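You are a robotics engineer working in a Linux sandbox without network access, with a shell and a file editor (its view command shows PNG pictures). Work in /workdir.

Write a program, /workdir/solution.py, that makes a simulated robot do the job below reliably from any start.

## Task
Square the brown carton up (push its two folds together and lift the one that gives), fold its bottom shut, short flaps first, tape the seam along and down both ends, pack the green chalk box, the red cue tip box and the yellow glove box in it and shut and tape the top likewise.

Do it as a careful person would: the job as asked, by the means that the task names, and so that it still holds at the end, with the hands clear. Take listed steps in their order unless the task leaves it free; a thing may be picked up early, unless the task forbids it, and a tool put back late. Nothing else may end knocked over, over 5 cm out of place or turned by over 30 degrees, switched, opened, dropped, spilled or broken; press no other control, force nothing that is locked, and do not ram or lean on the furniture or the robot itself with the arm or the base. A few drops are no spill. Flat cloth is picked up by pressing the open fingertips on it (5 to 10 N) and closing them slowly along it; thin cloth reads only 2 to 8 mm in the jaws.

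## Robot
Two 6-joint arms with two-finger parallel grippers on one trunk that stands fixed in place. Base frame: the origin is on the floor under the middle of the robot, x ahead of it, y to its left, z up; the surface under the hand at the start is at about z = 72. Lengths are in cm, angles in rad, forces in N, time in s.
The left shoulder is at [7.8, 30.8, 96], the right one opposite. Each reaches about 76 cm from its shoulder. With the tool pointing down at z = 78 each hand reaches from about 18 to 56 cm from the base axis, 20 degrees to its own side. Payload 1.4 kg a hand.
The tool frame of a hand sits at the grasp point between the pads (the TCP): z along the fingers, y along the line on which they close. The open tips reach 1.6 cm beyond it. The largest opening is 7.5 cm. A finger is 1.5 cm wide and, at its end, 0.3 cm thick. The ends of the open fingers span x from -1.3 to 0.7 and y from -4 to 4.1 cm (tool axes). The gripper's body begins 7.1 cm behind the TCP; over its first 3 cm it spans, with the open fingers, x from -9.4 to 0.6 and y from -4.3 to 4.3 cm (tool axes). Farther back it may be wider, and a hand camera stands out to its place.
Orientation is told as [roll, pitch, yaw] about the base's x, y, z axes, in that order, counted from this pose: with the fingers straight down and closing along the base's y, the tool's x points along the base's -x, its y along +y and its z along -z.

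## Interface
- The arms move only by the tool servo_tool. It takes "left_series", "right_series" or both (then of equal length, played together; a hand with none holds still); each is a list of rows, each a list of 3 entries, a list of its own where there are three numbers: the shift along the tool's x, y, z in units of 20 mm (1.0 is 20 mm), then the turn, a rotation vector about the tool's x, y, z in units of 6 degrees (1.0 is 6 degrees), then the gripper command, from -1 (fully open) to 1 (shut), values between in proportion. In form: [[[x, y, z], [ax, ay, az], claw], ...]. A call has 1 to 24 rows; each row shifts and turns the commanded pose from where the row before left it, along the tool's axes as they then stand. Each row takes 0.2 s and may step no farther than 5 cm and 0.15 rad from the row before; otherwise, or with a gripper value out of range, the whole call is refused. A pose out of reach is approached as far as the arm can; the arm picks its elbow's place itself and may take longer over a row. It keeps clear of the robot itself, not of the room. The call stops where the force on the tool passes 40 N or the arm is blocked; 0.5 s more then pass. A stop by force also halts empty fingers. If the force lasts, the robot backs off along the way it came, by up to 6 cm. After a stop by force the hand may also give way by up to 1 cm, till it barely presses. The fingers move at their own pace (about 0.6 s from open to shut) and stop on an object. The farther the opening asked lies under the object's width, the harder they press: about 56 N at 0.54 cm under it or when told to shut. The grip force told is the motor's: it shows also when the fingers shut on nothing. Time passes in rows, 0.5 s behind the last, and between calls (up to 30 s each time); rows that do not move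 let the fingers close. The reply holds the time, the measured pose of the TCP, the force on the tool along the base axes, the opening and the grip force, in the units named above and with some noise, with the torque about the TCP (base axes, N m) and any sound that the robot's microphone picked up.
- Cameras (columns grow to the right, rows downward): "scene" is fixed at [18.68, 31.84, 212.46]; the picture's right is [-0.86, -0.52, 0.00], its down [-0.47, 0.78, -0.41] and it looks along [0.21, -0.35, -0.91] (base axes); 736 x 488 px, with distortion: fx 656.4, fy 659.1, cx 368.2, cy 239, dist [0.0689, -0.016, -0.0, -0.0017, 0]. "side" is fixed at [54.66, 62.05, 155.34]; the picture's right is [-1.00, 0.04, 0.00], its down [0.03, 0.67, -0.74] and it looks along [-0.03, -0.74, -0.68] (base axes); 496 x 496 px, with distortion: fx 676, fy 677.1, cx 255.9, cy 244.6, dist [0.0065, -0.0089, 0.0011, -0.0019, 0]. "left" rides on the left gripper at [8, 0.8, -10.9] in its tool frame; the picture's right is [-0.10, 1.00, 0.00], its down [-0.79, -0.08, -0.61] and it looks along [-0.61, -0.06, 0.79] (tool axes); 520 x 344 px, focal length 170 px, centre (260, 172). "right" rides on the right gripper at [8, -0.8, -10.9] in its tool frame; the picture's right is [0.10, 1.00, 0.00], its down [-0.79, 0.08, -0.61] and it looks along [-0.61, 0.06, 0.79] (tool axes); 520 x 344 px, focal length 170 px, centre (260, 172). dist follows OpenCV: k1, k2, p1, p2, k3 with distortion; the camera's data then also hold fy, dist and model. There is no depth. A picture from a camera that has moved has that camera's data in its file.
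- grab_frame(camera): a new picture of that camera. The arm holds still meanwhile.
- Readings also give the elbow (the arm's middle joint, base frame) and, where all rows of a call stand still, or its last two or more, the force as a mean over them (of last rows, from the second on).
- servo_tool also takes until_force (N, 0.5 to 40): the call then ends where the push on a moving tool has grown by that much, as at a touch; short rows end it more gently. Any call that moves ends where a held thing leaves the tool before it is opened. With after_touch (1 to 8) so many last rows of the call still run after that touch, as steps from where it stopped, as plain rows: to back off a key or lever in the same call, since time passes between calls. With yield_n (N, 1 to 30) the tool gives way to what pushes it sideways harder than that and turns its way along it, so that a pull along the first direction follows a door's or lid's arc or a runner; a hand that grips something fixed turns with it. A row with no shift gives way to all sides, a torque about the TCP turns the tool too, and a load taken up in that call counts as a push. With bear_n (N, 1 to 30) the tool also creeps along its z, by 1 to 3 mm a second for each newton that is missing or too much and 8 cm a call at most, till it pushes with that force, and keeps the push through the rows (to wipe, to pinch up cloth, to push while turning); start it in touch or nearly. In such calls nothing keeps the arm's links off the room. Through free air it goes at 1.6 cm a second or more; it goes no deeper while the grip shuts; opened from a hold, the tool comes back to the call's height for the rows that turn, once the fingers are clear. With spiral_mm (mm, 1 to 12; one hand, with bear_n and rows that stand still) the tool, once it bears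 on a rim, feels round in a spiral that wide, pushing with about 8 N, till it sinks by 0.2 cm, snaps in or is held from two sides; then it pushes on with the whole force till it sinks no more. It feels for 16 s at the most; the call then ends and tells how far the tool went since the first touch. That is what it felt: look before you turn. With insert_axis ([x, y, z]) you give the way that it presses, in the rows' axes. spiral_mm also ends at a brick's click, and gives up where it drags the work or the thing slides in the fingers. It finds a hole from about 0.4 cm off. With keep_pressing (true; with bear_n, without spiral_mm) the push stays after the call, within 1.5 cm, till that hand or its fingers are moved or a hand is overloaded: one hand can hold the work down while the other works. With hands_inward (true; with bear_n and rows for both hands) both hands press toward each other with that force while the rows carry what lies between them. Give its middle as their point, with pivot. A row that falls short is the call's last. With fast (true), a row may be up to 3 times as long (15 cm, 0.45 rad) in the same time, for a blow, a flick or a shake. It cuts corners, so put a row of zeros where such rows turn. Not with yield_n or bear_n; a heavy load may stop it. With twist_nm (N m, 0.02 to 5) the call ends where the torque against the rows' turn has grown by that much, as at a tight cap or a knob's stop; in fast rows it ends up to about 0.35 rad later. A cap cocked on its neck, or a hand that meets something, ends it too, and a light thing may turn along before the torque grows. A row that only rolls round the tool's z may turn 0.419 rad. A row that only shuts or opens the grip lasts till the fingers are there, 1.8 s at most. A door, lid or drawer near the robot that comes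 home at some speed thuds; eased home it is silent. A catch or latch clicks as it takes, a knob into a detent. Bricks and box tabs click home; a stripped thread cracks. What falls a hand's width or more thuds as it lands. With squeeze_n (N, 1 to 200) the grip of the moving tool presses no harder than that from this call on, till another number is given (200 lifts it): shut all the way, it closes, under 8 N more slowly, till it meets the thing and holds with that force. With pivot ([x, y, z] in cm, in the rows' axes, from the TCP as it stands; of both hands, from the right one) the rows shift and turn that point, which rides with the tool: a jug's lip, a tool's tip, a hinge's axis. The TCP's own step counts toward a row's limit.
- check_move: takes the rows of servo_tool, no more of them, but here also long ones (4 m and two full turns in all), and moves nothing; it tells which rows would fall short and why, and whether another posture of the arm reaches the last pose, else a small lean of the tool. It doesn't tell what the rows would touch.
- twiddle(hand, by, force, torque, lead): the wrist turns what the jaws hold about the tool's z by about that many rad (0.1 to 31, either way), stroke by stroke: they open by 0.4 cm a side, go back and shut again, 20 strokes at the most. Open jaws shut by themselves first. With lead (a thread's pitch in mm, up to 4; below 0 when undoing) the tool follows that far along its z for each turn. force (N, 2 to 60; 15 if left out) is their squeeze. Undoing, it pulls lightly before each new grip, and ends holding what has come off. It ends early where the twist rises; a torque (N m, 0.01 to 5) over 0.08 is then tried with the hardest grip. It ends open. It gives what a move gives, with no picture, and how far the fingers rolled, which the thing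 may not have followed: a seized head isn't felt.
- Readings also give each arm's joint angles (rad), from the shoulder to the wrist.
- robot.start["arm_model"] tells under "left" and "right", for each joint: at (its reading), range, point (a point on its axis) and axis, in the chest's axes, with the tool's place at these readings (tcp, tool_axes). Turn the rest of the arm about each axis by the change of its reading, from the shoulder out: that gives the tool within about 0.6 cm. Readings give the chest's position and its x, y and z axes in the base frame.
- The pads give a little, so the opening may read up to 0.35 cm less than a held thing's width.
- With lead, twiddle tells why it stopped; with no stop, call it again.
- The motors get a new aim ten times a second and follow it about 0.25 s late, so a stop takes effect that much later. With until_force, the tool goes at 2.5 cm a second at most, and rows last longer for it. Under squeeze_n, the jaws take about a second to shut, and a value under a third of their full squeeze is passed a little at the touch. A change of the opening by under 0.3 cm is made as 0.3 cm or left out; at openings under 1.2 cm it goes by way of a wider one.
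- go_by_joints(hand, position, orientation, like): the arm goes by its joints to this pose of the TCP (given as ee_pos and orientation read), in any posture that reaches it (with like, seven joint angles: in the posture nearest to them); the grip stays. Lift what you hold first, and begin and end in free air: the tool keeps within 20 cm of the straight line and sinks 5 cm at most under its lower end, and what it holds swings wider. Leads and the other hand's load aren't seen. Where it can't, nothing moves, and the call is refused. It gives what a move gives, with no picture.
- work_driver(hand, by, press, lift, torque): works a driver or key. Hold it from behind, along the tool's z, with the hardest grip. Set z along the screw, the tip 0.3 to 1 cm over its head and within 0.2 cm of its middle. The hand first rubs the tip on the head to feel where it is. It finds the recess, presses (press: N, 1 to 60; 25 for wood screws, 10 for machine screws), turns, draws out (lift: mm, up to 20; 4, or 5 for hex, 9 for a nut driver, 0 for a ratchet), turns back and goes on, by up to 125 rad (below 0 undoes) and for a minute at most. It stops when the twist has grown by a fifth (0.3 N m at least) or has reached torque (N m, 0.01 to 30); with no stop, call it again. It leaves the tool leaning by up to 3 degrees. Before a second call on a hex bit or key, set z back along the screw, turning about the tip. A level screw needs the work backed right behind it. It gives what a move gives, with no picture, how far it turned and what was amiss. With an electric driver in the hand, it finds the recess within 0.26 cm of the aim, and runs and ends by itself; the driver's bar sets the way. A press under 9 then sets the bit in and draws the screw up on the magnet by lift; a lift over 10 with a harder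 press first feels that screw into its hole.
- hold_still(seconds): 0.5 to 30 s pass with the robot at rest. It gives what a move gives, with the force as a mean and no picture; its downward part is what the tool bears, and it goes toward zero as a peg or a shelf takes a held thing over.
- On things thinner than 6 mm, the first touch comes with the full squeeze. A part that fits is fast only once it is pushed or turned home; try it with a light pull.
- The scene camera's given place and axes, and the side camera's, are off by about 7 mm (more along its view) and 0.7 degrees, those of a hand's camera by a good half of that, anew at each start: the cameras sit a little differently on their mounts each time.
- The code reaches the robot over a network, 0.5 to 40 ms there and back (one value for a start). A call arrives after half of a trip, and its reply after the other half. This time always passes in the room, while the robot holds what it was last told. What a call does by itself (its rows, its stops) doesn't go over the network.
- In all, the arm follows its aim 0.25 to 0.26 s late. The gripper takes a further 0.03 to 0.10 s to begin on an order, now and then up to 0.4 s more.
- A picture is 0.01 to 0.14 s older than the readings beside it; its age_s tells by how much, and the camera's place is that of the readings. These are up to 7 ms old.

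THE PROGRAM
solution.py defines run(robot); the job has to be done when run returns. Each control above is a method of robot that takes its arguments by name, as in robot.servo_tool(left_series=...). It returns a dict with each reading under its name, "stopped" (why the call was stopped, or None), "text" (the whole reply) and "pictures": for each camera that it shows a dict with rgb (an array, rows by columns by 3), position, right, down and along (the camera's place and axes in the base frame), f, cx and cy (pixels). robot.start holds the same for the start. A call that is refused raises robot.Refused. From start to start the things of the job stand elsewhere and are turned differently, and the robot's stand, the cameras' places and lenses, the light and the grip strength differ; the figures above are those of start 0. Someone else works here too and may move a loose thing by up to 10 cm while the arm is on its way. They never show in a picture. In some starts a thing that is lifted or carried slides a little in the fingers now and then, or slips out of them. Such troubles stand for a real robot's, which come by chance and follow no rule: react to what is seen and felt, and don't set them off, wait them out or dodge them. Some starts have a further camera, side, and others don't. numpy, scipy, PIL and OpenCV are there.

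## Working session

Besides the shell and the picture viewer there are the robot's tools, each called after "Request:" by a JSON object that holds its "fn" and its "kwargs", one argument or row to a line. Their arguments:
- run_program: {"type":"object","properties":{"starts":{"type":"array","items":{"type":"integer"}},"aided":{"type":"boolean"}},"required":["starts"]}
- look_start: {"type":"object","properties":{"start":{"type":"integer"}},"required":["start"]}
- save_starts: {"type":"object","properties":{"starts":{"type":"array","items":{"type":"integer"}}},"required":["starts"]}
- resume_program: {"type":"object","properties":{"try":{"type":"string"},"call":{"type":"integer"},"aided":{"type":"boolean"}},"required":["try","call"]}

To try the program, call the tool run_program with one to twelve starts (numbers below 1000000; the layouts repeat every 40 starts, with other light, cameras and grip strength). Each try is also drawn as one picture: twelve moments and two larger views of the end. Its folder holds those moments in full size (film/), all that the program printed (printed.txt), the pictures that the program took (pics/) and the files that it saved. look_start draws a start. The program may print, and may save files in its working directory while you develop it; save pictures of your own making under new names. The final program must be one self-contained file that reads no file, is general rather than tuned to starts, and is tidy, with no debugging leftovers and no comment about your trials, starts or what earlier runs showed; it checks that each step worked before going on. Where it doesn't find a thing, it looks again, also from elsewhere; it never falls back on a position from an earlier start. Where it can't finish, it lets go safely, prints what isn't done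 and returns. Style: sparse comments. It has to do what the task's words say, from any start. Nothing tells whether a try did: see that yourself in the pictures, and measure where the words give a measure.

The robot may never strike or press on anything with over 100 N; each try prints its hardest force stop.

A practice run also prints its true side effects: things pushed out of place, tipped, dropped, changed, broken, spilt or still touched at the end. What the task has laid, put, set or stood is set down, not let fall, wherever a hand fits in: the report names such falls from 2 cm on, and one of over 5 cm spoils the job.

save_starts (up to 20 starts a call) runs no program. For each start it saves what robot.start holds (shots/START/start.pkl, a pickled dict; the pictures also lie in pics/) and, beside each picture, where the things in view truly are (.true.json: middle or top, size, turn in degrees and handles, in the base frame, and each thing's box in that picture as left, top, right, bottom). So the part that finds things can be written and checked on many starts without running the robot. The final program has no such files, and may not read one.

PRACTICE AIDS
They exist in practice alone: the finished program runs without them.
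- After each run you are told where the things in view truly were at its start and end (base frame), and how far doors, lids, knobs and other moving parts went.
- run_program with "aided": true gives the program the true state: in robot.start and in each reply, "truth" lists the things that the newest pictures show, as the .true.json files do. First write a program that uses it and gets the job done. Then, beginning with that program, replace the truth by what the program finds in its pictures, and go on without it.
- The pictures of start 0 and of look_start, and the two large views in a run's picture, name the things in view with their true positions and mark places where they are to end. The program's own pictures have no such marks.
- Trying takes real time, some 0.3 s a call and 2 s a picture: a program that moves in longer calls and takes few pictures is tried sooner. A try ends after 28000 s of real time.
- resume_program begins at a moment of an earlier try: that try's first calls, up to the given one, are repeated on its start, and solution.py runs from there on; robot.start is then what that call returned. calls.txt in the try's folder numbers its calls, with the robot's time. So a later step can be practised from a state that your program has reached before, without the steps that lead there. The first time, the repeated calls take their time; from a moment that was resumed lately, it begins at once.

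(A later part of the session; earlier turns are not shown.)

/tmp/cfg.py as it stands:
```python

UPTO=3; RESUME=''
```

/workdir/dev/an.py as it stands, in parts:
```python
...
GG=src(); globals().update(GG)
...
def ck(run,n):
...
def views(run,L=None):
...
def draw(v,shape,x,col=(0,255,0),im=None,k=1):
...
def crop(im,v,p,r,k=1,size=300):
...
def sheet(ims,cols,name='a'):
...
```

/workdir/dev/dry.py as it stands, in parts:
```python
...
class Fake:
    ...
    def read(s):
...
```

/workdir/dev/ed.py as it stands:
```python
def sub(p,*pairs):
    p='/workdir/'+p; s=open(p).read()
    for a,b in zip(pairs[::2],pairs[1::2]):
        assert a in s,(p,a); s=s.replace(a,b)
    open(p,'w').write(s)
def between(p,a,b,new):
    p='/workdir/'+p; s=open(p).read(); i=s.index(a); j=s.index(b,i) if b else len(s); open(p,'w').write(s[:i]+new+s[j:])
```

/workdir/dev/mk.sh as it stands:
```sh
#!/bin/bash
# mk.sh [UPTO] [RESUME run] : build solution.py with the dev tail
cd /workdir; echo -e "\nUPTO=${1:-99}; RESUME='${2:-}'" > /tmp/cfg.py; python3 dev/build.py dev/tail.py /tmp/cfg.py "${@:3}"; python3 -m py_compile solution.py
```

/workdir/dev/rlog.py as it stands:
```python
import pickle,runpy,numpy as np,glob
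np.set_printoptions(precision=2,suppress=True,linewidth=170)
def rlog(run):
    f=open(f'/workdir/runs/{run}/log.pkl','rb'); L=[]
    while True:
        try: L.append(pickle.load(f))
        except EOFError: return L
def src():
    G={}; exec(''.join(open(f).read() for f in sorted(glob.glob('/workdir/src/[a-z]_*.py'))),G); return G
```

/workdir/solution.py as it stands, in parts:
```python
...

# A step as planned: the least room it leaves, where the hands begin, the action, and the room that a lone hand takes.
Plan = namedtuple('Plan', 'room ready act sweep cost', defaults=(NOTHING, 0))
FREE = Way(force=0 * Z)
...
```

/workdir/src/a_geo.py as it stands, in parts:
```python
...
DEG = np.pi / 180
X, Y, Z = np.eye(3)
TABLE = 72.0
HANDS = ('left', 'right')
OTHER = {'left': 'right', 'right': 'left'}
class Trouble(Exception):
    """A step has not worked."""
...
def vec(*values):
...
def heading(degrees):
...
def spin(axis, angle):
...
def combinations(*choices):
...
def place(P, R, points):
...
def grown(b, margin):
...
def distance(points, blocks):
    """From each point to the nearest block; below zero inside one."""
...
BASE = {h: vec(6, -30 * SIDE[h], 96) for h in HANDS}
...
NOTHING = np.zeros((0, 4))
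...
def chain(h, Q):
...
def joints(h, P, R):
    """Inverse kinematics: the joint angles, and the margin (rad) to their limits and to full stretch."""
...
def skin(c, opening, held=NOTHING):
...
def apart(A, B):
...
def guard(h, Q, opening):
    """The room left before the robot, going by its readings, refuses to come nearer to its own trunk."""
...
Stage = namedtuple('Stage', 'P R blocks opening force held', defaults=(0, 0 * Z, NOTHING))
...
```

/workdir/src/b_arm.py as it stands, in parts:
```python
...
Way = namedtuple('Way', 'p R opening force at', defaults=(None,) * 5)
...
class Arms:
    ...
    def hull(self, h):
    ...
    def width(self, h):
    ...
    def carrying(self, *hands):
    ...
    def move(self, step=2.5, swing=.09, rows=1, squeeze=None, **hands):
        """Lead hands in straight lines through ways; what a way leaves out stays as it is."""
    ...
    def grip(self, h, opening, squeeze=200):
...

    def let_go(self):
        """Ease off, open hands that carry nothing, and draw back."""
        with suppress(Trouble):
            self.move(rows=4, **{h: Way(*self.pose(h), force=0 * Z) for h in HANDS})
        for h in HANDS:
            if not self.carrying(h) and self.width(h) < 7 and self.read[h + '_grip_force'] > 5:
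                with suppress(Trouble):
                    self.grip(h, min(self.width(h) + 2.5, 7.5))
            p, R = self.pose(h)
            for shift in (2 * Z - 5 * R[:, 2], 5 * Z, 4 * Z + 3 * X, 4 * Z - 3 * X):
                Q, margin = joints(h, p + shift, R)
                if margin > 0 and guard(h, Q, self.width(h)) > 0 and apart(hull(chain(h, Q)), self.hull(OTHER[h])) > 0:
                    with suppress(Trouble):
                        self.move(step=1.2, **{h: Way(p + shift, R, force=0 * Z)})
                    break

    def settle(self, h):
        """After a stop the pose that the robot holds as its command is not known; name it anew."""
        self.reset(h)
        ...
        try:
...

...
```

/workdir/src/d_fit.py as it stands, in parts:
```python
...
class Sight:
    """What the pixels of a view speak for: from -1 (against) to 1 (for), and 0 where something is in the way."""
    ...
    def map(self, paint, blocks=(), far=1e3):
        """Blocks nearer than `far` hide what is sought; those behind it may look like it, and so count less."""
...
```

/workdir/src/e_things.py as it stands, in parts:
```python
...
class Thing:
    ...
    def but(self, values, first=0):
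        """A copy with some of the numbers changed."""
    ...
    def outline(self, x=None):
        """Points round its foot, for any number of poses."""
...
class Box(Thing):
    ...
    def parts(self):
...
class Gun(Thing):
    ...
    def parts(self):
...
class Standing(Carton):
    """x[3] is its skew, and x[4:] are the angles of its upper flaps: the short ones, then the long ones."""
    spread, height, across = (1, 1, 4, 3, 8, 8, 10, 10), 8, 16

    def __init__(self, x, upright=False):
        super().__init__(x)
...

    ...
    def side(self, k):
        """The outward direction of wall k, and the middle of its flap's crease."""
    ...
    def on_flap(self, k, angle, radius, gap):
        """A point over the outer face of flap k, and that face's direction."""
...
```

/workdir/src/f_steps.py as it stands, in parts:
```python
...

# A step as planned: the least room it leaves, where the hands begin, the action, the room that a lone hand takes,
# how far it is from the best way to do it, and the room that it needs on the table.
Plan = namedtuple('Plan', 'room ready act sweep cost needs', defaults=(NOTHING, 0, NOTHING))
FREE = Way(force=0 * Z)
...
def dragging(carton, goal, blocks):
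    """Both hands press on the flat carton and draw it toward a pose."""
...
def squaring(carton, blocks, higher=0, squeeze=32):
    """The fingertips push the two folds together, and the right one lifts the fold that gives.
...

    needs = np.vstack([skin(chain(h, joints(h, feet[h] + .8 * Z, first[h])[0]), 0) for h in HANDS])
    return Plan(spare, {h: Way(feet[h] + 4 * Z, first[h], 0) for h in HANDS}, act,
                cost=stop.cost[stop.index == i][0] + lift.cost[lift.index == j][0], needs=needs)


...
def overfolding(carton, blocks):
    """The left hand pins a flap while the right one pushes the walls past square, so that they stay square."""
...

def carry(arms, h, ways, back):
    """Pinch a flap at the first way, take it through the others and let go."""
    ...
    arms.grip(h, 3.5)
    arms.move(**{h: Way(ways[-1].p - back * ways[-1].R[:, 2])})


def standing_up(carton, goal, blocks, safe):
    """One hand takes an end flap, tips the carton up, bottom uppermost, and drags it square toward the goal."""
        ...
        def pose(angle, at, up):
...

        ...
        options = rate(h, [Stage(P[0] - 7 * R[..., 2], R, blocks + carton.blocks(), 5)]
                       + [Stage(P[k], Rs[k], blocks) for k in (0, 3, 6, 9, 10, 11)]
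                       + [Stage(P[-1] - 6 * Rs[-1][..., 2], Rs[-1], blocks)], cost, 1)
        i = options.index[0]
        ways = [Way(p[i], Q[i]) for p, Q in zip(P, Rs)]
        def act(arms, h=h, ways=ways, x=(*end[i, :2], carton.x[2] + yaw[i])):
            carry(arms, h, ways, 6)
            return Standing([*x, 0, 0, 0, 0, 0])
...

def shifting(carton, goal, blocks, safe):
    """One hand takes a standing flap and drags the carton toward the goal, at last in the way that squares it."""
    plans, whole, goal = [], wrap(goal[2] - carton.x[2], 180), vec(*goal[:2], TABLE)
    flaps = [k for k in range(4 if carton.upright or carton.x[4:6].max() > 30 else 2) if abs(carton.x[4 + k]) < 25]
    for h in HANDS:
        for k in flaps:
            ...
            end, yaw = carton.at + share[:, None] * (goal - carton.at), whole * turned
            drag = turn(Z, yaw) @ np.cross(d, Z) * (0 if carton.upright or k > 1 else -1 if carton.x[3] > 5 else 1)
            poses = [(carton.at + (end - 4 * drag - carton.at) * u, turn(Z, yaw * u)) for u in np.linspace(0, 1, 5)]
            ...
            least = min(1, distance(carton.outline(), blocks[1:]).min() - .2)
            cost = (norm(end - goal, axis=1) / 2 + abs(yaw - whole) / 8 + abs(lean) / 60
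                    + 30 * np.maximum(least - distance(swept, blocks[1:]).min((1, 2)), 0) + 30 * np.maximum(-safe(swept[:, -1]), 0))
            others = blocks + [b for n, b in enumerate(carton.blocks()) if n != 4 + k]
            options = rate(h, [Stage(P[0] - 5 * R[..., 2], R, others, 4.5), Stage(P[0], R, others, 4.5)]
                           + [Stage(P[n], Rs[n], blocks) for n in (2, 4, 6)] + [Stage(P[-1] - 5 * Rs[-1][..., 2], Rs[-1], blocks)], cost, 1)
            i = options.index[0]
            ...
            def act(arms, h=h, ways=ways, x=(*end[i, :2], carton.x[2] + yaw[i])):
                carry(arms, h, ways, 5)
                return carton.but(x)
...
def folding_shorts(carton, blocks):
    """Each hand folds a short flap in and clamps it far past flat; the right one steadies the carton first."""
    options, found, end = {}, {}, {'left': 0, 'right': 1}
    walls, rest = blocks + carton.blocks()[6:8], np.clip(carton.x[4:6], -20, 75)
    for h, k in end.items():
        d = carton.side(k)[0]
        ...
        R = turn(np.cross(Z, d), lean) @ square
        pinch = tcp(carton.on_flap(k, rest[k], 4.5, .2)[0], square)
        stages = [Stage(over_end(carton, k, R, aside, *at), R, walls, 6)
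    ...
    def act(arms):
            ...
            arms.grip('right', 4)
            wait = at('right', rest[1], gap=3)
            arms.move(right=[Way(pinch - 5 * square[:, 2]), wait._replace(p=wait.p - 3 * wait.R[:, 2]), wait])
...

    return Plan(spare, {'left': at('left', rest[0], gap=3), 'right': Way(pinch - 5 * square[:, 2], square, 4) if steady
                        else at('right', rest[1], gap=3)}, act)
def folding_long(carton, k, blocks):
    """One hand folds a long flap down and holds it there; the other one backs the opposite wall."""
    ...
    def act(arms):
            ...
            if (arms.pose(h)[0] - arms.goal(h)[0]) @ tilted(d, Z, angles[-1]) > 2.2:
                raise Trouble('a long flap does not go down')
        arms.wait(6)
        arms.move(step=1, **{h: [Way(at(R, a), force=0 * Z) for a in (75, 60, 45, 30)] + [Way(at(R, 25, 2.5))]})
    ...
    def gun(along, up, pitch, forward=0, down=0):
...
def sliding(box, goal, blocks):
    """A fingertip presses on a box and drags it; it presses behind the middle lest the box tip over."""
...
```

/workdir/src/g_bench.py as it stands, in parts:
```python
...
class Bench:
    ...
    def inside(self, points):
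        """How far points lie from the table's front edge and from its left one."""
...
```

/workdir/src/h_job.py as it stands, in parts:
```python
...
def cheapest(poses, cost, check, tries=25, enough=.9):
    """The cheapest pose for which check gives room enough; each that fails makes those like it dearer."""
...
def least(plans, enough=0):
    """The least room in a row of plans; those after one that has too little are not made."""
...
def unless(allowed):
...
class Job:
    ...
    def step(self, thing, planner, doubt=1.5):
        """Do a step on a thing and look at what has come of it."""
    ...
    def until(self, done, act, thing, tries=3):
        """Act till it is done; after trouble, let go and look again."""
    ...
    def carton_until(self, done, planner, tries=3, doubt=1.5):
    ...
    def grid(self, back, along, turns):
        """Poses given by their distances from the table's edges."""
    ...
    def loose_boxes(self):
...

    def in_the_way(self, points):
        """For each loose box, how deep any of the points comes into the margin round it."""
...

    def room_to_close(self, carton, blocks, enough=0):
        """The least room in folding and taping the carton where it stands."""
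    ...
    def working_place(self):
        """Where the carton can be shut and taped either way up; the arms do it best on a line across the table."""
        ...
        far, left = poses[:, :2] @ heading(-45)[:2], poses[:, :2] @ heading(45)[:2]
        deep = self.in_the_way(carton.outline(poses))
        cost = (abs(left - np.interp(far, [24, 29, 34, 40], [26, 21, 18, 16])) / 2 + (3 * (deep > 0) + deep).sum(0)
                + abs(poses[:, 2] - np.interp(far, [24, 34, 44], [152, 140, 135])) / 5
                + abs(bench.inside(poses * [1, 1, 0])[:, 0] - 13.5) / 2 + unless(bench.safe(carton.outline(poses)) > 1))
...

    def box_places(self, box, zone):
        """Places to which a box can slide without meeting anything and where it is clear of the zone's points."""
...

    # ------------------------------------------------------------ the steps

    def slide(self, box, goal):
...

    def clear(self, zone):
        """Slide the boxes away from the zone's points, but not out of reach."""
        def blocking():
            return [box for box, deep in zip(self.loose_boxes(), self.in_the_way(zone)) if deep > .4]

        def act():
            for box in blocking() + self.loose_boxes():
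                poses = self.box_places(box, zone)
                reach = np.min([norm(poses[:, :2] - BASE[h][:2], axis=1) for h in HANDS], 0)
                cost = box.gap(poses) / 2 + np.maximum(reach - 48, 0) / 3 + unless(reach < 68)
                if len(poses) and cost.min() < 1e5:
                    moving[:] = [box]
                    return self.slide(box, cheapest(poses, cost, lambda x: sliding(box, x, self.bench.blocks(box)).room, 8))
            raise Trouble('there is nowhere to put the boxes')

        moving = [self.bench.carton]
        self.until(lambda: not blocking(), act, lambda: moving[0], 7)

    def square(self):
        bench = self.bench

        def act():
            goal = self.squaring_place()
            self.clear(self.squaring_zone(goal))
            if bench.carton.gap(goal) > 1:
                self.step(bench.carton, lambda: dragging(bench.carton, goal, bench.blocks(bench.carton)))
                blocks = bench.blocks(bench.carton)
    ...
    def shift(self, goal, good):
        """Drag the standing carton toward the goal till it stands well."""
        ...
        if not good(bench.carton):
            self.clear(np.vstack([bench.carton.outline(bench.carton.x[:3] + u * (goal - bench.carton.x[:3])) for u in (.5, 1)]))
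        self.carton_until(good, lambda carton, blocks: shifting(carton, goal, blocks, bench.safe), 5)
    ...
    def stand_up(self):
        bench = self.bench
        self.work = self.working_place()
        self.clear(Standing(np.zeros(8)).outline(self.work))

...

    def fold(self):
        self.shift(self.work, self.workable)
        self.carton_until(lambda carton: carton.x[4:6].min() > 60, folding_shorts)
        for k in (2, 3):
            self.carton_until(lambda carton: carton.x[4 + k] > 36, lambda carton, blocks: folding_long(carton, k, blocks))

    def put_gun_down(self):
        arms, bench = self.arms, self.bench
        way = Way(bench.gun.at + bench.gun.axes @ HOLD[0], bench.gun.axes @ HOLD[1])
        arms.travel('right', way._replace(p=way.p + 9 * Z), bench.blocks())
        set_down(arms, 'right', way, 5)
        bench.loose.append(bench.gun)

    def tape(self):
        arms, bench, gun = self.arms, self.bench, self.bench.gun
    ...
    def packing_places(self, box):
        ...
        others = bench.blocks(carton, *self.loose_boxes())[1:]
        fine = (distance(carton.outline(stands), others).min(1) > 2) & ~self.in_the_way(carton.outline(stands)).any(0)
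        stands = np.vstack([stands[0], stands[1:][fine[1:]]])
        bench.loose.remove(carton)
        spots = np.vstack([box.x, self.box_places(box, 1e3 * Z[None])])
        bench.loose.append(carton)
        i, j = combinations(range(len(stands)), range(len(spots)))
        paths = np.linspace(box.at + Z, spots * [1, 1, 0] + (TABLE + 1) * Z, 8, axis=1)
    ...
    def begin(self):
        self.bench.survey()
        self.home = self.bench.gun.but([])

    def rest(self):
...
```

```bash
cd /workdir && cat > /tmp/e.py <<'E'
from ed import *
sub('src/f_steps.py',"""    needs = np.vstack([skin(chain(h, joints(h, feet[h] + .8 * Z, first[h])[0]), 0) for h in HANDS])
    return Plan(spare, {h: Way(feet[h] + 4 * Z, first[h], 0) for h in HANDS}, act,
                cost=stop.cost[stop.index == i][0] + lift.cost[lift.index == j][0], needs=needs)
""","""    cost = stop.cost[stop.index == i][0] + lift.cost[lift.index == j][0]
    return Plan(min(spare, max(2.2 - .6 * cost, -1)), {h: Way(feet[h] + 4 * Z, first[h], 0) for h in HANDS}, act)
""","""# A step as planned: the least room it leaves, where the hands begin, the action, the room that a lone hand takes,
# how far it is from the best way to do it, and the room that it needs on the table.
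Plan = namedtuple('Plan', 'room ready act sweep cost needs', defaults=(NOTHING, 0, NOTHING))""",
"""# A step as planned: the least room it leaves, where the hands begin, the action, and the room that a lone hand takes.
Plan = namedtuple('Plan', 'room ready act sweep cost', defaults=(NOTHING, 0))""",
'''def carry(arms, h, ways, back):''','''def carry(arms, h, ways):''',
'''    arms.move(**{h: Way(ways[-1].p - back * ways[-1].R[:, 2])})''','''    arms.withdraw(h)''',
'''
                       + [Stage(P[k], Rs[k], blocks) for k in (0, 3, 6, 9, 10, 11)]
                       + [Stage(P[-1] - 6 * Rs[-1][..., 2], Rs[-1], blocks)], cost, 1)''','''
                       + [Stage(P[k], Rs[k], blocks) for k in (0, 3, 6, 9, 10, 11)], cost, 1)''',
'carry(arms, h, ways, 6)','carry(arms, h, ways)','carry(arms, h, ways, 5)','carry(arms, h, ways)',
' + [Stage(P[-1] - 5 * Rs[-1][..., 2], Rs[-1], blocks)], cost, 1)',', cost, 1)',
'''    flaps = [k for k in range(4 if carton.upright or carton.x[4:6].max() > 30 else 2) if abs(carton.x[4 + k]) < 25]
''','''    flaps = [k for k in range(4) if abs(carton.x[4 + k]) < 25]
    squares = 0 if carton.upright or carton.x[4:6].min() > 30 else -1 if carton.x[3] > 5 else 1
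''',
'''np.cross(d, Z) * (0 if carton.upright or k > 1 else -1 if carton.x[3] > 5 else 1)''','''np.cross(d, Z) * squares * (1.5 if k < 2 else -1)''',
'''abs(yaw - whole) / 8 + abs(lean) / 60
''','''abs(yaw - whole) / 8 + abs(lean) / 60 + 2 * abs(squares) * (k < 2)
''')
between('src/b_arm.py','    def let_go','    def settle','''    def withdraw(self, h):
        """Draw a hand back or up, whichever there is room for."""
        p, R = self.goal(h)
        shifts = np.array([2 * Z - 5 * R[:, 2], -5 * R[:, 2], 5 * Z, 4 * Z + 3 * X, 4 * Z - 3 * X, 3 * Z, Z - 2 * R[:, 2]])
        Q, margin = joints(h, p + shifts, np.broadcast_to(R, (len(shifts), 3, 3)))
        spare = np.min([10 * margin, guard(h, Q, self.width(h)), apart(hull(chain(h, Q)), self.hull(OTHER[h]))], 0)
        if spare.max() > 0:
            self.move(step=1.5, **{h: Way(p + shifts[(spare > 0).argmax()], force=0 * Z)})

    def let_go(self):
        """Ease off, open hands that carry nothing, and draw back."""
        with suppress(Trouble):
            self.move(rows=4, **{h: Way(*self.pose(h), force=0 * Z) for h in HANDS})
        for h in HANDS:
            if not self.carrying(h) and self.width(h) < 7 and self.read[h + '_grip_force'] > 5:
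                with suppress(Trouble):
                    self.grip(h, min(self.width(h) + 2.5, 7.5))
            with suppress(Trouble):
                self.withdraw(h)

''')
between('src/h_job.py','    def in_the_way','    def room_to_close','''    def crowding(self, points):
        """The cost of the boxes that would have to give way to the points."""
        deep = np.array([np.maximum(1.2 - distance(points, box.blocks()).min(-1), 0) for box in self.loose_boxes()])
        return (12 * (deep > .4) + 3 * deep).sum(0)

    def blocking(self, zone):
        return [box for box in self.loose_boxes() if distance(zone, box.blocks()).min() < .8]

    def box_places(self, box, blocks):
        """Places to which a box can slide without meeting anything."""
        poses = self.grid(np.arange(4, 38, 2), np.arange(4, 56, 2), [box.x[2]])
        poses = poses[(box.gap(poses) > 1.5) & (box.gap(poses) < 36) & (self.bench.inside(box.outline(poses)).min((1, 2)) > 1)]
        swept = np.concatenate([box.outline(box.x + u * (poses - box.x)) for u in np.linspace(.1, 1, 10)], 1)
        return poses[distance(swept, blocks[1:]).min(1) > min(.4, distance(box.outline(), blocks[1:]).min() - .2)]

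    def parking(self, box, zone, blocks):
        """A place for a box that is clear of the zone and within reach, or None."""
        def clear(points):
            return distance((points - (poses * [1, 1, 0] + TABLE * Z)[:, None]) @ box.axes, box.parts()).min(1)

        poses = self.box_places(box, blocks)
        if len(poses):
            reach = np.min([norm(poses[:, :2] - BASE[h][:2], axis=1) for h in HANDS], 0)
            cost = (box.gap(poses) / 2 + np.maximum(reach - 48, 0) / 3 + np.maximum(32 - poses[:, 0], 0) + np.maximum(3 - clear(zone), 0)
                    + 4 * np.maximum(3 - clear(Standing(np.zeros(8)).outline(self.work)), 0) + unless((reach < 66) & (clear(zone) > 1.6)))
            if cost.min() < 1e5:
                goal = cheapest(poses, cost, lambda x: sliding(box, x, blocks).room, 6)
                return goal if sliding(box, goal, blocks).room > 0 else None

    def clearing(self, zone):
        """The slides that take the boxes out of the zone, or None."""
        for order in itertools.permutations(self.blocking(zone)):
            slides = []
            for i, box in enumerate(order):
                goal = self.parking(box, zone, self.bench.blocks(*order[:i + 1]) + [
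                    grown(b, .6) for other, x in slides for b in other.but(x).blocks()])
                if goal is None:
                    break
                slides.append((box, goal))
            else:
                return slides

    def squaring_zone(self, x):
        """Points that the flat carton passes on its way to x, and where the left fingers need room there."""
        carton = self.bench.carton
        fingers = vec([-13.5, 0, 1], [-15, -2, 1], [-15, 2, 1], [-17, -1, 1], [-13.5, -4, 1], [-13.5, 4, 1], [1, -15, 1])
        return np.concatenate([carton.outline(carton.x[:3] + u * (x - carton.x[:3])) for u in (.33, .66, 1)]
                              + [place(x * [1, 1, 0] + TABLE * Z, spin(2, x[..., 2] * DEG), fingers)], -2)

    def room_to_square(self, carton, blocks):
        return least([lambda: squaring(carton, blocks), lambda: overfolding(carton.but(30, 3), blocks),
                      lambda: standing_up(carton.but(88, 3), self.work, blocks, self.bench.safe)])

    def squaring_place(self):
        bench, carton, boxes = self.bench, self.bench.carton, self.loose_boxes()
        dx, dy, turned = combinations(np.arange(-14, 17, 2), np.arange(-16, 19, 2), np.arange(-18, 73, 6))
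        poses = carton.x[:3] + np.c_[dx, dy, turned]
        at, e = poses * [1, 1, 0] + TABLE * Z, heading(poses[:, 2])
        feet = np.stack([at - 14 * e, at + 29 * e, at - 12 * np.cross(Z, e)], 1)
        poses = poses[(feet[:, 1, 0] > 18.5) & (bench.inside(feet).min((1, 2)) > 1) & (abs(poses[:, 2] + 118) < 26)]
        zone, others = self.squaring_zone(poses), bench.blocks(carton, *boxes)[1:]
        behind = poses * [1, 1, 0] + (TABLE + 1) * Z + 32 * heading(poses[:, 2])
        gap, spare = carton.gap(poses), min(1, distance(carton.outline(), others).min() - .1)
        cost = (gap / 3 + 3 * (gap > 0) + self.crowding(zone) + np.maximum(abs(poses[:, 2] + 115) - 12, 0) / 3
                + np.maximum(bench.inside(poses * [1, 1, 0])[:, 0] - 20, 0) + np.maximum(5 - distance(behind, others), 0)
                + np.maximum(3 - distance(carton.outline(poses), others).min(1), 0) + unless(distance(zone, others).min(1) > spare))

        def check(x):
            zone = self.squaring_zone(x)
            blocks = bench.blocks(carton, *self.blocking(zone))
            spare = self.room_to_square(carton.but(x), blocks)
            if spare > 0 and carton.gap(x):
                spare = min(spare, dragging(carton, x, blocks).room)
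            return min(spare, -1) if spare > 0 and self.clearing(zone) is None else spare

        return cheapest(poses, cost, check, 40)

''')
between('src/h_job.py','    def box_places(self, box, zone)','    # ------------------------------------------------------------ the steps','')
between('src/h_job.py','    def clear(self','    def shift','''    def clear(self, zone):
        """Slide the boxes out of the zone, as far as there are places for them."""
        moving = [self.bench.carton]

        def act():
            moving[0], goal = self.clearing(zone)[0]
            self.slide(moving[0], goal)

        self.until(lambda: not self.clearing(zone), act, lambda: moving[0], 6)

    def square(self):
        bench, carton, heights = self.bench, self.bench.carton, itertools.cycle((0, .2, -.2, .1))

        def act():
            if self.room_to_square(carton, bench.blocks(carton)) < .3:
                goal = self.squaring_place()
                self.clear(self.squaring_zone(goal))
                if carton.gap(goal) > 2:
                    return self.step(carton, lambda: dragging(carton, goal, bench.blocks(carton)))
            higher = next(heights)
            self.step(carton, lambda: squaring(carton, bench.blocks(carton), higher))

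        self.until(lambda: carton.x[3] > 14, act, lambda: carton, 16)
        self.carton_until(lambda carton: carton.x[3] > 76, overfolding)

''')
sub('src/h_job.py',"""        deep = self.in_the_way(carton.outline(poses))
        cost = (abs(left - np.interp(far, [24, 29, 34, 40], [26, 21, 18, 16])) / 2 + (3 * (deep > 0) + deep).sum(0)
""","""        cost = (abs(left - np.interp(far, [24, 29, 34, 40], [26, 21, 18, 16])) / 2 + self.crowding(carton.outline(poses))
""","""        self.work = self.working_place()
        self.clear(Standing""","""        self.clear(Standing""","""        self.home = self.bench.gun.but([])
""","""        self.home, self.work = self.bench.gun.but([]), self.working_place()
""","""            self.clear(np.vstack([bench.carton.outline(bench.carton.x[:3] + u * (goal - bench.carton.x[:3])) for u in (.5, 1)]))""",
"""            self.clear(bench.carton.outline(goal))""",
"& ~self.in_the_way(carton.outline(stands)).any(0)","& (self.crowding(carton.outline(stands)) == 0)",
"""        bench.loose.remove(carton)
        spots = np.vstack([box.x, self.box_places(box, 1e3 * Z[None])])
        bench.loose.append(carton)
""","""        spots = np.vstack([box.x, self.box_places(box, bench.blocks(carton, box))])
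""")
E
dev/py /tmp/e.py; cat > dev/all.sh <<'E'
#!/bin/bash
# all.sh UPTO starts... : dry runs on both cpus
cd /workdir; export UPTO=$1; shift; printf '%s\n' "$@" | xargs -P2 -n1 dev/py dev/dry.py 2>&1 | sort -n
E
chmod +x dev/all.sh; time dev/all.sh 3 $(seq 0 39) | cut -c1-200
```

```text
0 FAIL standing it up: right hand: no free way t131 pics27 cpu9 dragg:2.5 squar:1.5 overf:3.0 stand:3.0 !right_hand:_no stand:3.0 !right_hand:_no stand:3.0 !right_hand:_no 
1 ok t152 pics30 cpu26 dragg:2.8 squar:0.9 overf:2.3 stand:0.6 shift:2.4 
2 ok t167 pics30 cpu11 dragg:3.0 squar:0.9 overf:2.7 stand:1.2 shift:2.5 
3 ok t159 pics30 cpu4 squar:0.4 overf:1.2 slidir:2.7 stand:1.4 shift:3.0 
4 ok t172 pics30 cpu7 dragg:3.0 squar:1.6 overf:2.1 stand:1.7 shift:3.0 
5 FAIL standing it up: it does not get there t247 pics60 cpu32 dragg:3.0 dragg:3.0 squar:0.1 overf:0.1 stand:0.8 shift:3.0 shift:3.0 shift:3.0 shift:3.0 shift:3.0 {'squaring rguard': -1.3}
6 ok t158 pics30 cpu18 dragg:3.0 squar:1.2 overf:1.3 stand:1.2 shift:3.0 
7 ok t159 pics30 cpu7 slidir:2.8 dragg:3.0 squar:0.9 overf:2.1 stand:1.2 
8 ok t167 pics36 cpu5 dragg:2.7 squar:1.6 overf:1.1 stand:1.7 shift:3.0 shift:3.0 
9 FAIL standing it up: it does not get there t240 pics60 cpu16 slidig:3.0 dragg:3.0 squar:0.7 overf:0.8 stand:1.2 shift:3.0 shift:3.0 shift:3.0 shift:3.0 shift:3.0 
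10 ok t116 pics18 cpu7 squar:0.4 overf:3.0 stand:2.8 
11 ok t147 pics30 cpu4 squar:0.5 overf:2.2 stand:0.7 shift:3.0 shift:3.0 
12 ok t173 pics36 cpu28 dragg:2.9 squar:0.2 overf:0.6 stand:0.4 shift:3.0 shift:3.0 
13 ok t156 pics30 cpu15 dragg:3.0 squar:0.7 overf:0.7 stand:0.9 shift:2.4 
14 ok t183 pics36 cpu31 dragg:3.0 dragg:3.0 slidiy:3.0 squar:-0.0 overf:-0.2 stand:-0.4 {'standing_up lguard': -0.4}
15 ok t184 pics36 cpu16 dragg:3.0 slidiy:3.0 dragg:2.7 squar:1.0 overf:2.6 stand:1.3 
16 ok t187 pics36 cpu11 dragg:2.7 squar:0.5 overf:0.9 slidir:3.0 stand:0.3 shift:3.0 
17 FAIL squaring the carton up: the arms have no room for it t115 pics27 cpu30 dragg:3.0 dragg:3.0 squar:-0.0 overf:-5.8 !the_arms_have_ overf:-5.8 !the_arms_have_ overf:-5.8 !the_arms_have_ 
18 ok t180 pics36 cpu9 dragg:3.0 squar:0.8 overf:1.3 stand:1.6 shift:3.0 shift:3.0 
19 ok t129 pics24 cpu3 squar:1.3 overf:1.8 stand:2.1 shift:3.0 
20 ok t143 pics30 cpu6 dragg:3.0 squar:1.8 overf:1.9 stand:1.8 shift:3.0 
21 FAIL squaring the carton up: the arms have no room for it t161 pics60 cpu40 :-10.2 !the_arms_have_ dragg:-10.2 !the_arms_have_ dragg:-10.2 !the_arms_have_ dragg:-10.2 !the_arms_have_ dragg:-10.2 !t
22 ok t223 pics48 cpu19 dragg:3.0 slidig:2.4 slidir:3.0 dragg:3.0 squar:0.4 overf:0.6 stand:0.0 shift:3.0 
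23 ok t152 pics30 cpu19 dragg:3.0 squar:0.7 overf:2.7 stand:1.2 shift:3.0 
24 ok t136 pics24 cpu5 dragg:3.0 squar:1.7 overf:2.4 stand:1.3 
25 ok t176 pics36 cpu14 dragg:3.0 squar:0.7 overf:1.1 stand:0.7 shift:3.0 shift:3.0 
26 ok t152 pics30 cpu7 dragg:3.0 squar:1.4 overf:1.1 stand:1.8 shift:3.0 
27 ok t151 pics30 cpu7 dragg:2.8 squar:1.7 overf:0.9 stand:0.8 shift:3.0 
28 ok t179 pics36 cpu22 dragg:3.0 slidir:3.0 dragg:3.0 squar:0.6 overf:1.7 stand:1.0 {'squaring rguard': -0.5}
29 ok t152 pics30 cpu10 slidig:3.0 dragg:3.0 squar:0.9 overf:2.7 stand:2.1 
30 ok t151 pics30 cpu16 dragg:3.0 squar:0.6 overf:0.5 stand:0.9 shift:3.0 
31 ok t156 pics30 cpu6 dragg:2.7 squar:1.7 overf:2.0 stand:1.0 shift:2.8 
32 FAIL standing it up: it does not get there t248 pics54 cpu11 dragg:3.0 squar:1.1 overf:2.5 stand:2.3 shift:3.0 shift:3.0 shift:3.0 shift:3.0 shift:3.0 
33 ok t199 pics42 cpu22 dragg:3.0 slidir:3.0 dragg:3.0 squar:0.8 overf:1.5 stand:1.2 shift:3.0 
34 ok t189 pics42 cpu27 slidig:3.0 slidir:2.4 dragg:3.0 squar:1.6 overf:0.4 stand:0.5 shift:1.7 
35 ok t136 pics24 cpu5 dragg:2.9 squar:1.7 overf:1.2 stand:1.6 
36 ok t159 pics30 cpu25 dragg:2.7 squar:0.4 overf:0.2 stand:0.2 shift:1.7 
37 ok t134 pics24 cpu4 squar:1.5 overf:2.2 stand:2.2 shift:3.0 
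38 FAIL squaring the carton up: the arms have no room for it t105 pics48 cpu43 _have_ dragg:-8.7 !the_arms_have_ dragg:-8.7 !the_arms_have_ dragg:-8.7 !the_arms_have_ dragg:-8.7 !the_arms_have_ dragg:
39 ok t130 pics24 cpu4 dragg:3.0 squar:1.6 overf:2.7 stand:1.3 
real	5m21.345s
user	9m47.637s
sys	0m22.385s
```

```bash
cd /workdir && cat >> dev/an.py <<'E'
def showglance(run,n,r=20,size=330,true=True):
    ck(run,n); L=rlog(run); V=views(run,L); g=[e[2] for e in L if e[1]=='glance' and e[0]==n][-1]; th=GG[g['cls']].__new__(GG[g['cls']]); th.__dict__.update(g['d']); ims=[]; S=[]
    for k in sorted(k for k in V if k<=n)[-3:]:
        v=V[k]; s=Sight(v,g['white'][v.camera]); S.append(s); p=th.at+th.height*Z
        ims.append(crop(draw(v,th.shape,th.x,k=2),v,p,r,2,size)); m=s.map(th.paint,g['blocks'][1:],norm(p-v.C)); ims.append(crop(cv2.cvtColor(np.uint8(127+127*m),cv2.COLOR_GRAY2BGR),v,p,r,1,size))
    return th,g,S,ims
E
cat > /tmp/a.py <<'E'
from an import *
a=showglance('081_start11',312)[3]; sheet(a[::2]+a[1::2],3)
E
dev/py /tmp/a.py
```

```text
(no output)
```

View /workdir/v/a.jpg

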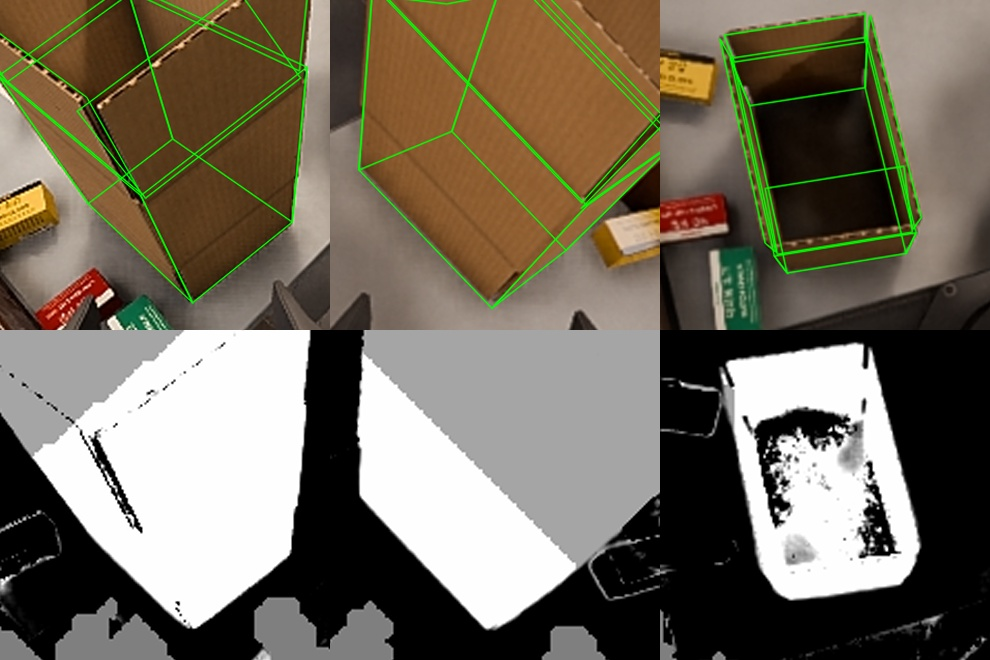

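```bash
cd /workdir && sed -n '/^def folding_shorts/,/^def folding_long/p' src/f_steps.py | sed -n 12,40p
```

```text
                  for at in ((rest[k], 6, 3), (45, 6, 1), (90, 6, .5), (150, 2.6, 0))]
        if h == 'right':
            stages += [Stage(pinch - back * square[..., 2], square, walls, 4) for back in (0, 5)]
        options[h], found[h] = rate(h, stages, (lean + 12 * abs(aside)) / 50 + abs(side) / 80), (R, aside, square, pinch)
    *picks, spare = pair(options['left'], options['right'], [(0, 5), (2, 4), (3, 4), (3, 0), (3, 2), (3, 3), (2, 2)])
    found = {h: [column[i] for column in found[h]] for h, i in zip(HANDS, picks)}
    square, pinch = found['right'][2:]
    steady = rest[1] < 20

    def at(h, angle, opening=6, gap=.2, force=0, up=0):
        R, aside = found[h][:2]
        face = tilted(carton.side(end[h])[0], Z, angle)
        return Way(over_end(carton, end[h], R, aside, angle, opening, gap) + up * Z, R, opening, -force * face)

    def push(arms, h, held):
        d, first = carton.side(end[h])[0], rest[end[h]]
        angles = [first] + [a for a in (10, 20, 30, 45, 60, 75, 90) if a > first]
        arms.move(step=1.2, **{h: at(h, first, gap=1)})
        arms.move(step=.6, **{h: [at(h, a, force=folding_force(a, 5)) for a in angles], OTHER[h]: [
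            Way(force=held * d * folding_force(a, 5) * np.cos(a * DEG)) for a in angles]})
        if norm(arms.pose(h)[0] - arms.goal(h)[0]) > 3:
            raise Trouble('a short flap does not go down')
        arms.move(step=.6, **{h: at(h, 125, 5.6, .7, 2)})
        arms.move(rows=6, **{h: at(h, 150, 2.6, 0)})

    def act(arms):
        if steady:
            arms.move(step=1.2, right=Way(pinch))
            arms.grip('right', 0, 30)
```

```bash
cd /workdir && cat > /tmp/e.py <<'E'
from ed import *
sub('src/f_steps.py',"    walls, rest = blocks + carton.blocks()[6:8], np.clip(carton.x[4:6], -20, 75)\n","    walls, steady = blocks + carton.blocks()[6:8], carton.x[5] < 20\n",
"carton.on_flap(k, rest[k], 4.5, .2)","carton.on_flap(k, 0, 4.5, .2)","((rest[k], 6, 3), (45","((0, 6, 3), (45","    steady = rest[1] < 20\n","",
"""        d, first = carton.side(end[h])[0], rest[end[h]]
        angles = [first] + [a for a in (10, 20, 30, 45, 60, 75, 90) if a > first]
        arms.move(step=1.2, **{h: at(h, first, gap=1)})
""","""        d, angles = carton.side(end[h])[0], (0, 10, 20, 30, 45, 60, 75, 90)
        arms.move(step=1.2, **{h: at(h, 0, gap=1)})
""","""            raise Trouble('a short flap does not go down')
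""","""            raise Trouble('a short flap does not go down')
        carton.x[4 + end[h]] = 75
""","at('right', rest[1], gap=3)","at('right', 0, gap=3)","at('left', rest[0], gap=3)","at('left', 0, gap=3)",
"""                raise Trouble('a long flap does not go down')
""","""                if carton.x[6:].max() < 30:
                    carton.x[4:6] = 75
                raise Trouble('a long flap does not go down')
""")
sub('src/e_things.py','''the short ones, then the long ones."""
    spread, height, across = (1, 1, 4, 3, 8, 8, 10, 10), 8, 16''','''the short ones, then the long ones.

    The short ones hardly show in its outline, so they are known from what the hands have felt."""
    spread, height, across = (1, 1, 4, 3, .01, .01, 10, 10), 8, 16''')
between('src/h_job.py','    def fold(self)','    def put_gun_down','''    def fold(self):
        bench, carton = self.bench, self.bench.carton

        def act():
            k = 2 if carton.x[6] < 36 else 3
            if carton.x[6:].min() < 25:
                self.shift(self.work, self.workable)
            if carton.x[4:6].min() < 85:
                return self.step(carton, lambda: folding_shorts(carton, bench.blocks(carton)))
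            self.step(carton, lambda: folding_long(carton, k, bench.blocks(carton)))

        self.until(lambda: carton.x[4:6].min() > 85 and carton.x[6:].min() > 36, act, lambda: carton, 8)

''')
E
dev/py /tmp/e.py; dev/all.sh 99 11 10 | cut -c1-420; dev/mk.sh; cat > dev/tr.sh <<'E'
#!/bin/bash
# tr.sh RUN [from call] [pattern to drop]: condensed trace
cd /workdir; for d in runs/$1*; do echo "== $d"; awk -v n=${2:-53} '$1+0>=n' $d/trace.txt | grep -v "  find\| done \| ACT ${3:-\|  see}" | sed 's/ cpu[0-9.]*//; s/hand out of reach, approached as far as the arm can/OOR/; s/; the commanded pose is now the measured one//; s/ @ .*//; s/the arm would meet//; s/  */ /g' | cut -c1-150; done
E
chmod +x dev/tr.sh
```

```text
10 ok t833 pics147 cpu17 squar:0.4 overf:3.0 stand:2.8 short:0.3 long:2.7 long:2.7 nudgi:3.0 takin:1.4 tapin:0.6 turni:2.4 shift:3.0 slidig:3.0 packig:1.3 packir:1.9 slidiy:1.6 slidiy:3.0 packiy:0.6 shift:2.7 short:1.2 long:2.7 long:2.6 takin:1.4 tapin:1.0 nudgi:3.0 
11 ok t826 pics147 cpu13 squar:0.5 overf:2.2 stand:0.7 shift:3.0 shift:3.0 short:1.2 long:2.7 long:2.7 nudgi:1.1 takin:1.7 tapin:-0.4 turni:3.0 packig:1.9 shift:2.5 packir:1.9 slidiy:2.4 packiy:0.5 shift:2.6 short:2.2 long:3.0 long:2.7 takin:1.7 tapin:-0.1 nudgi:1.3 
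```

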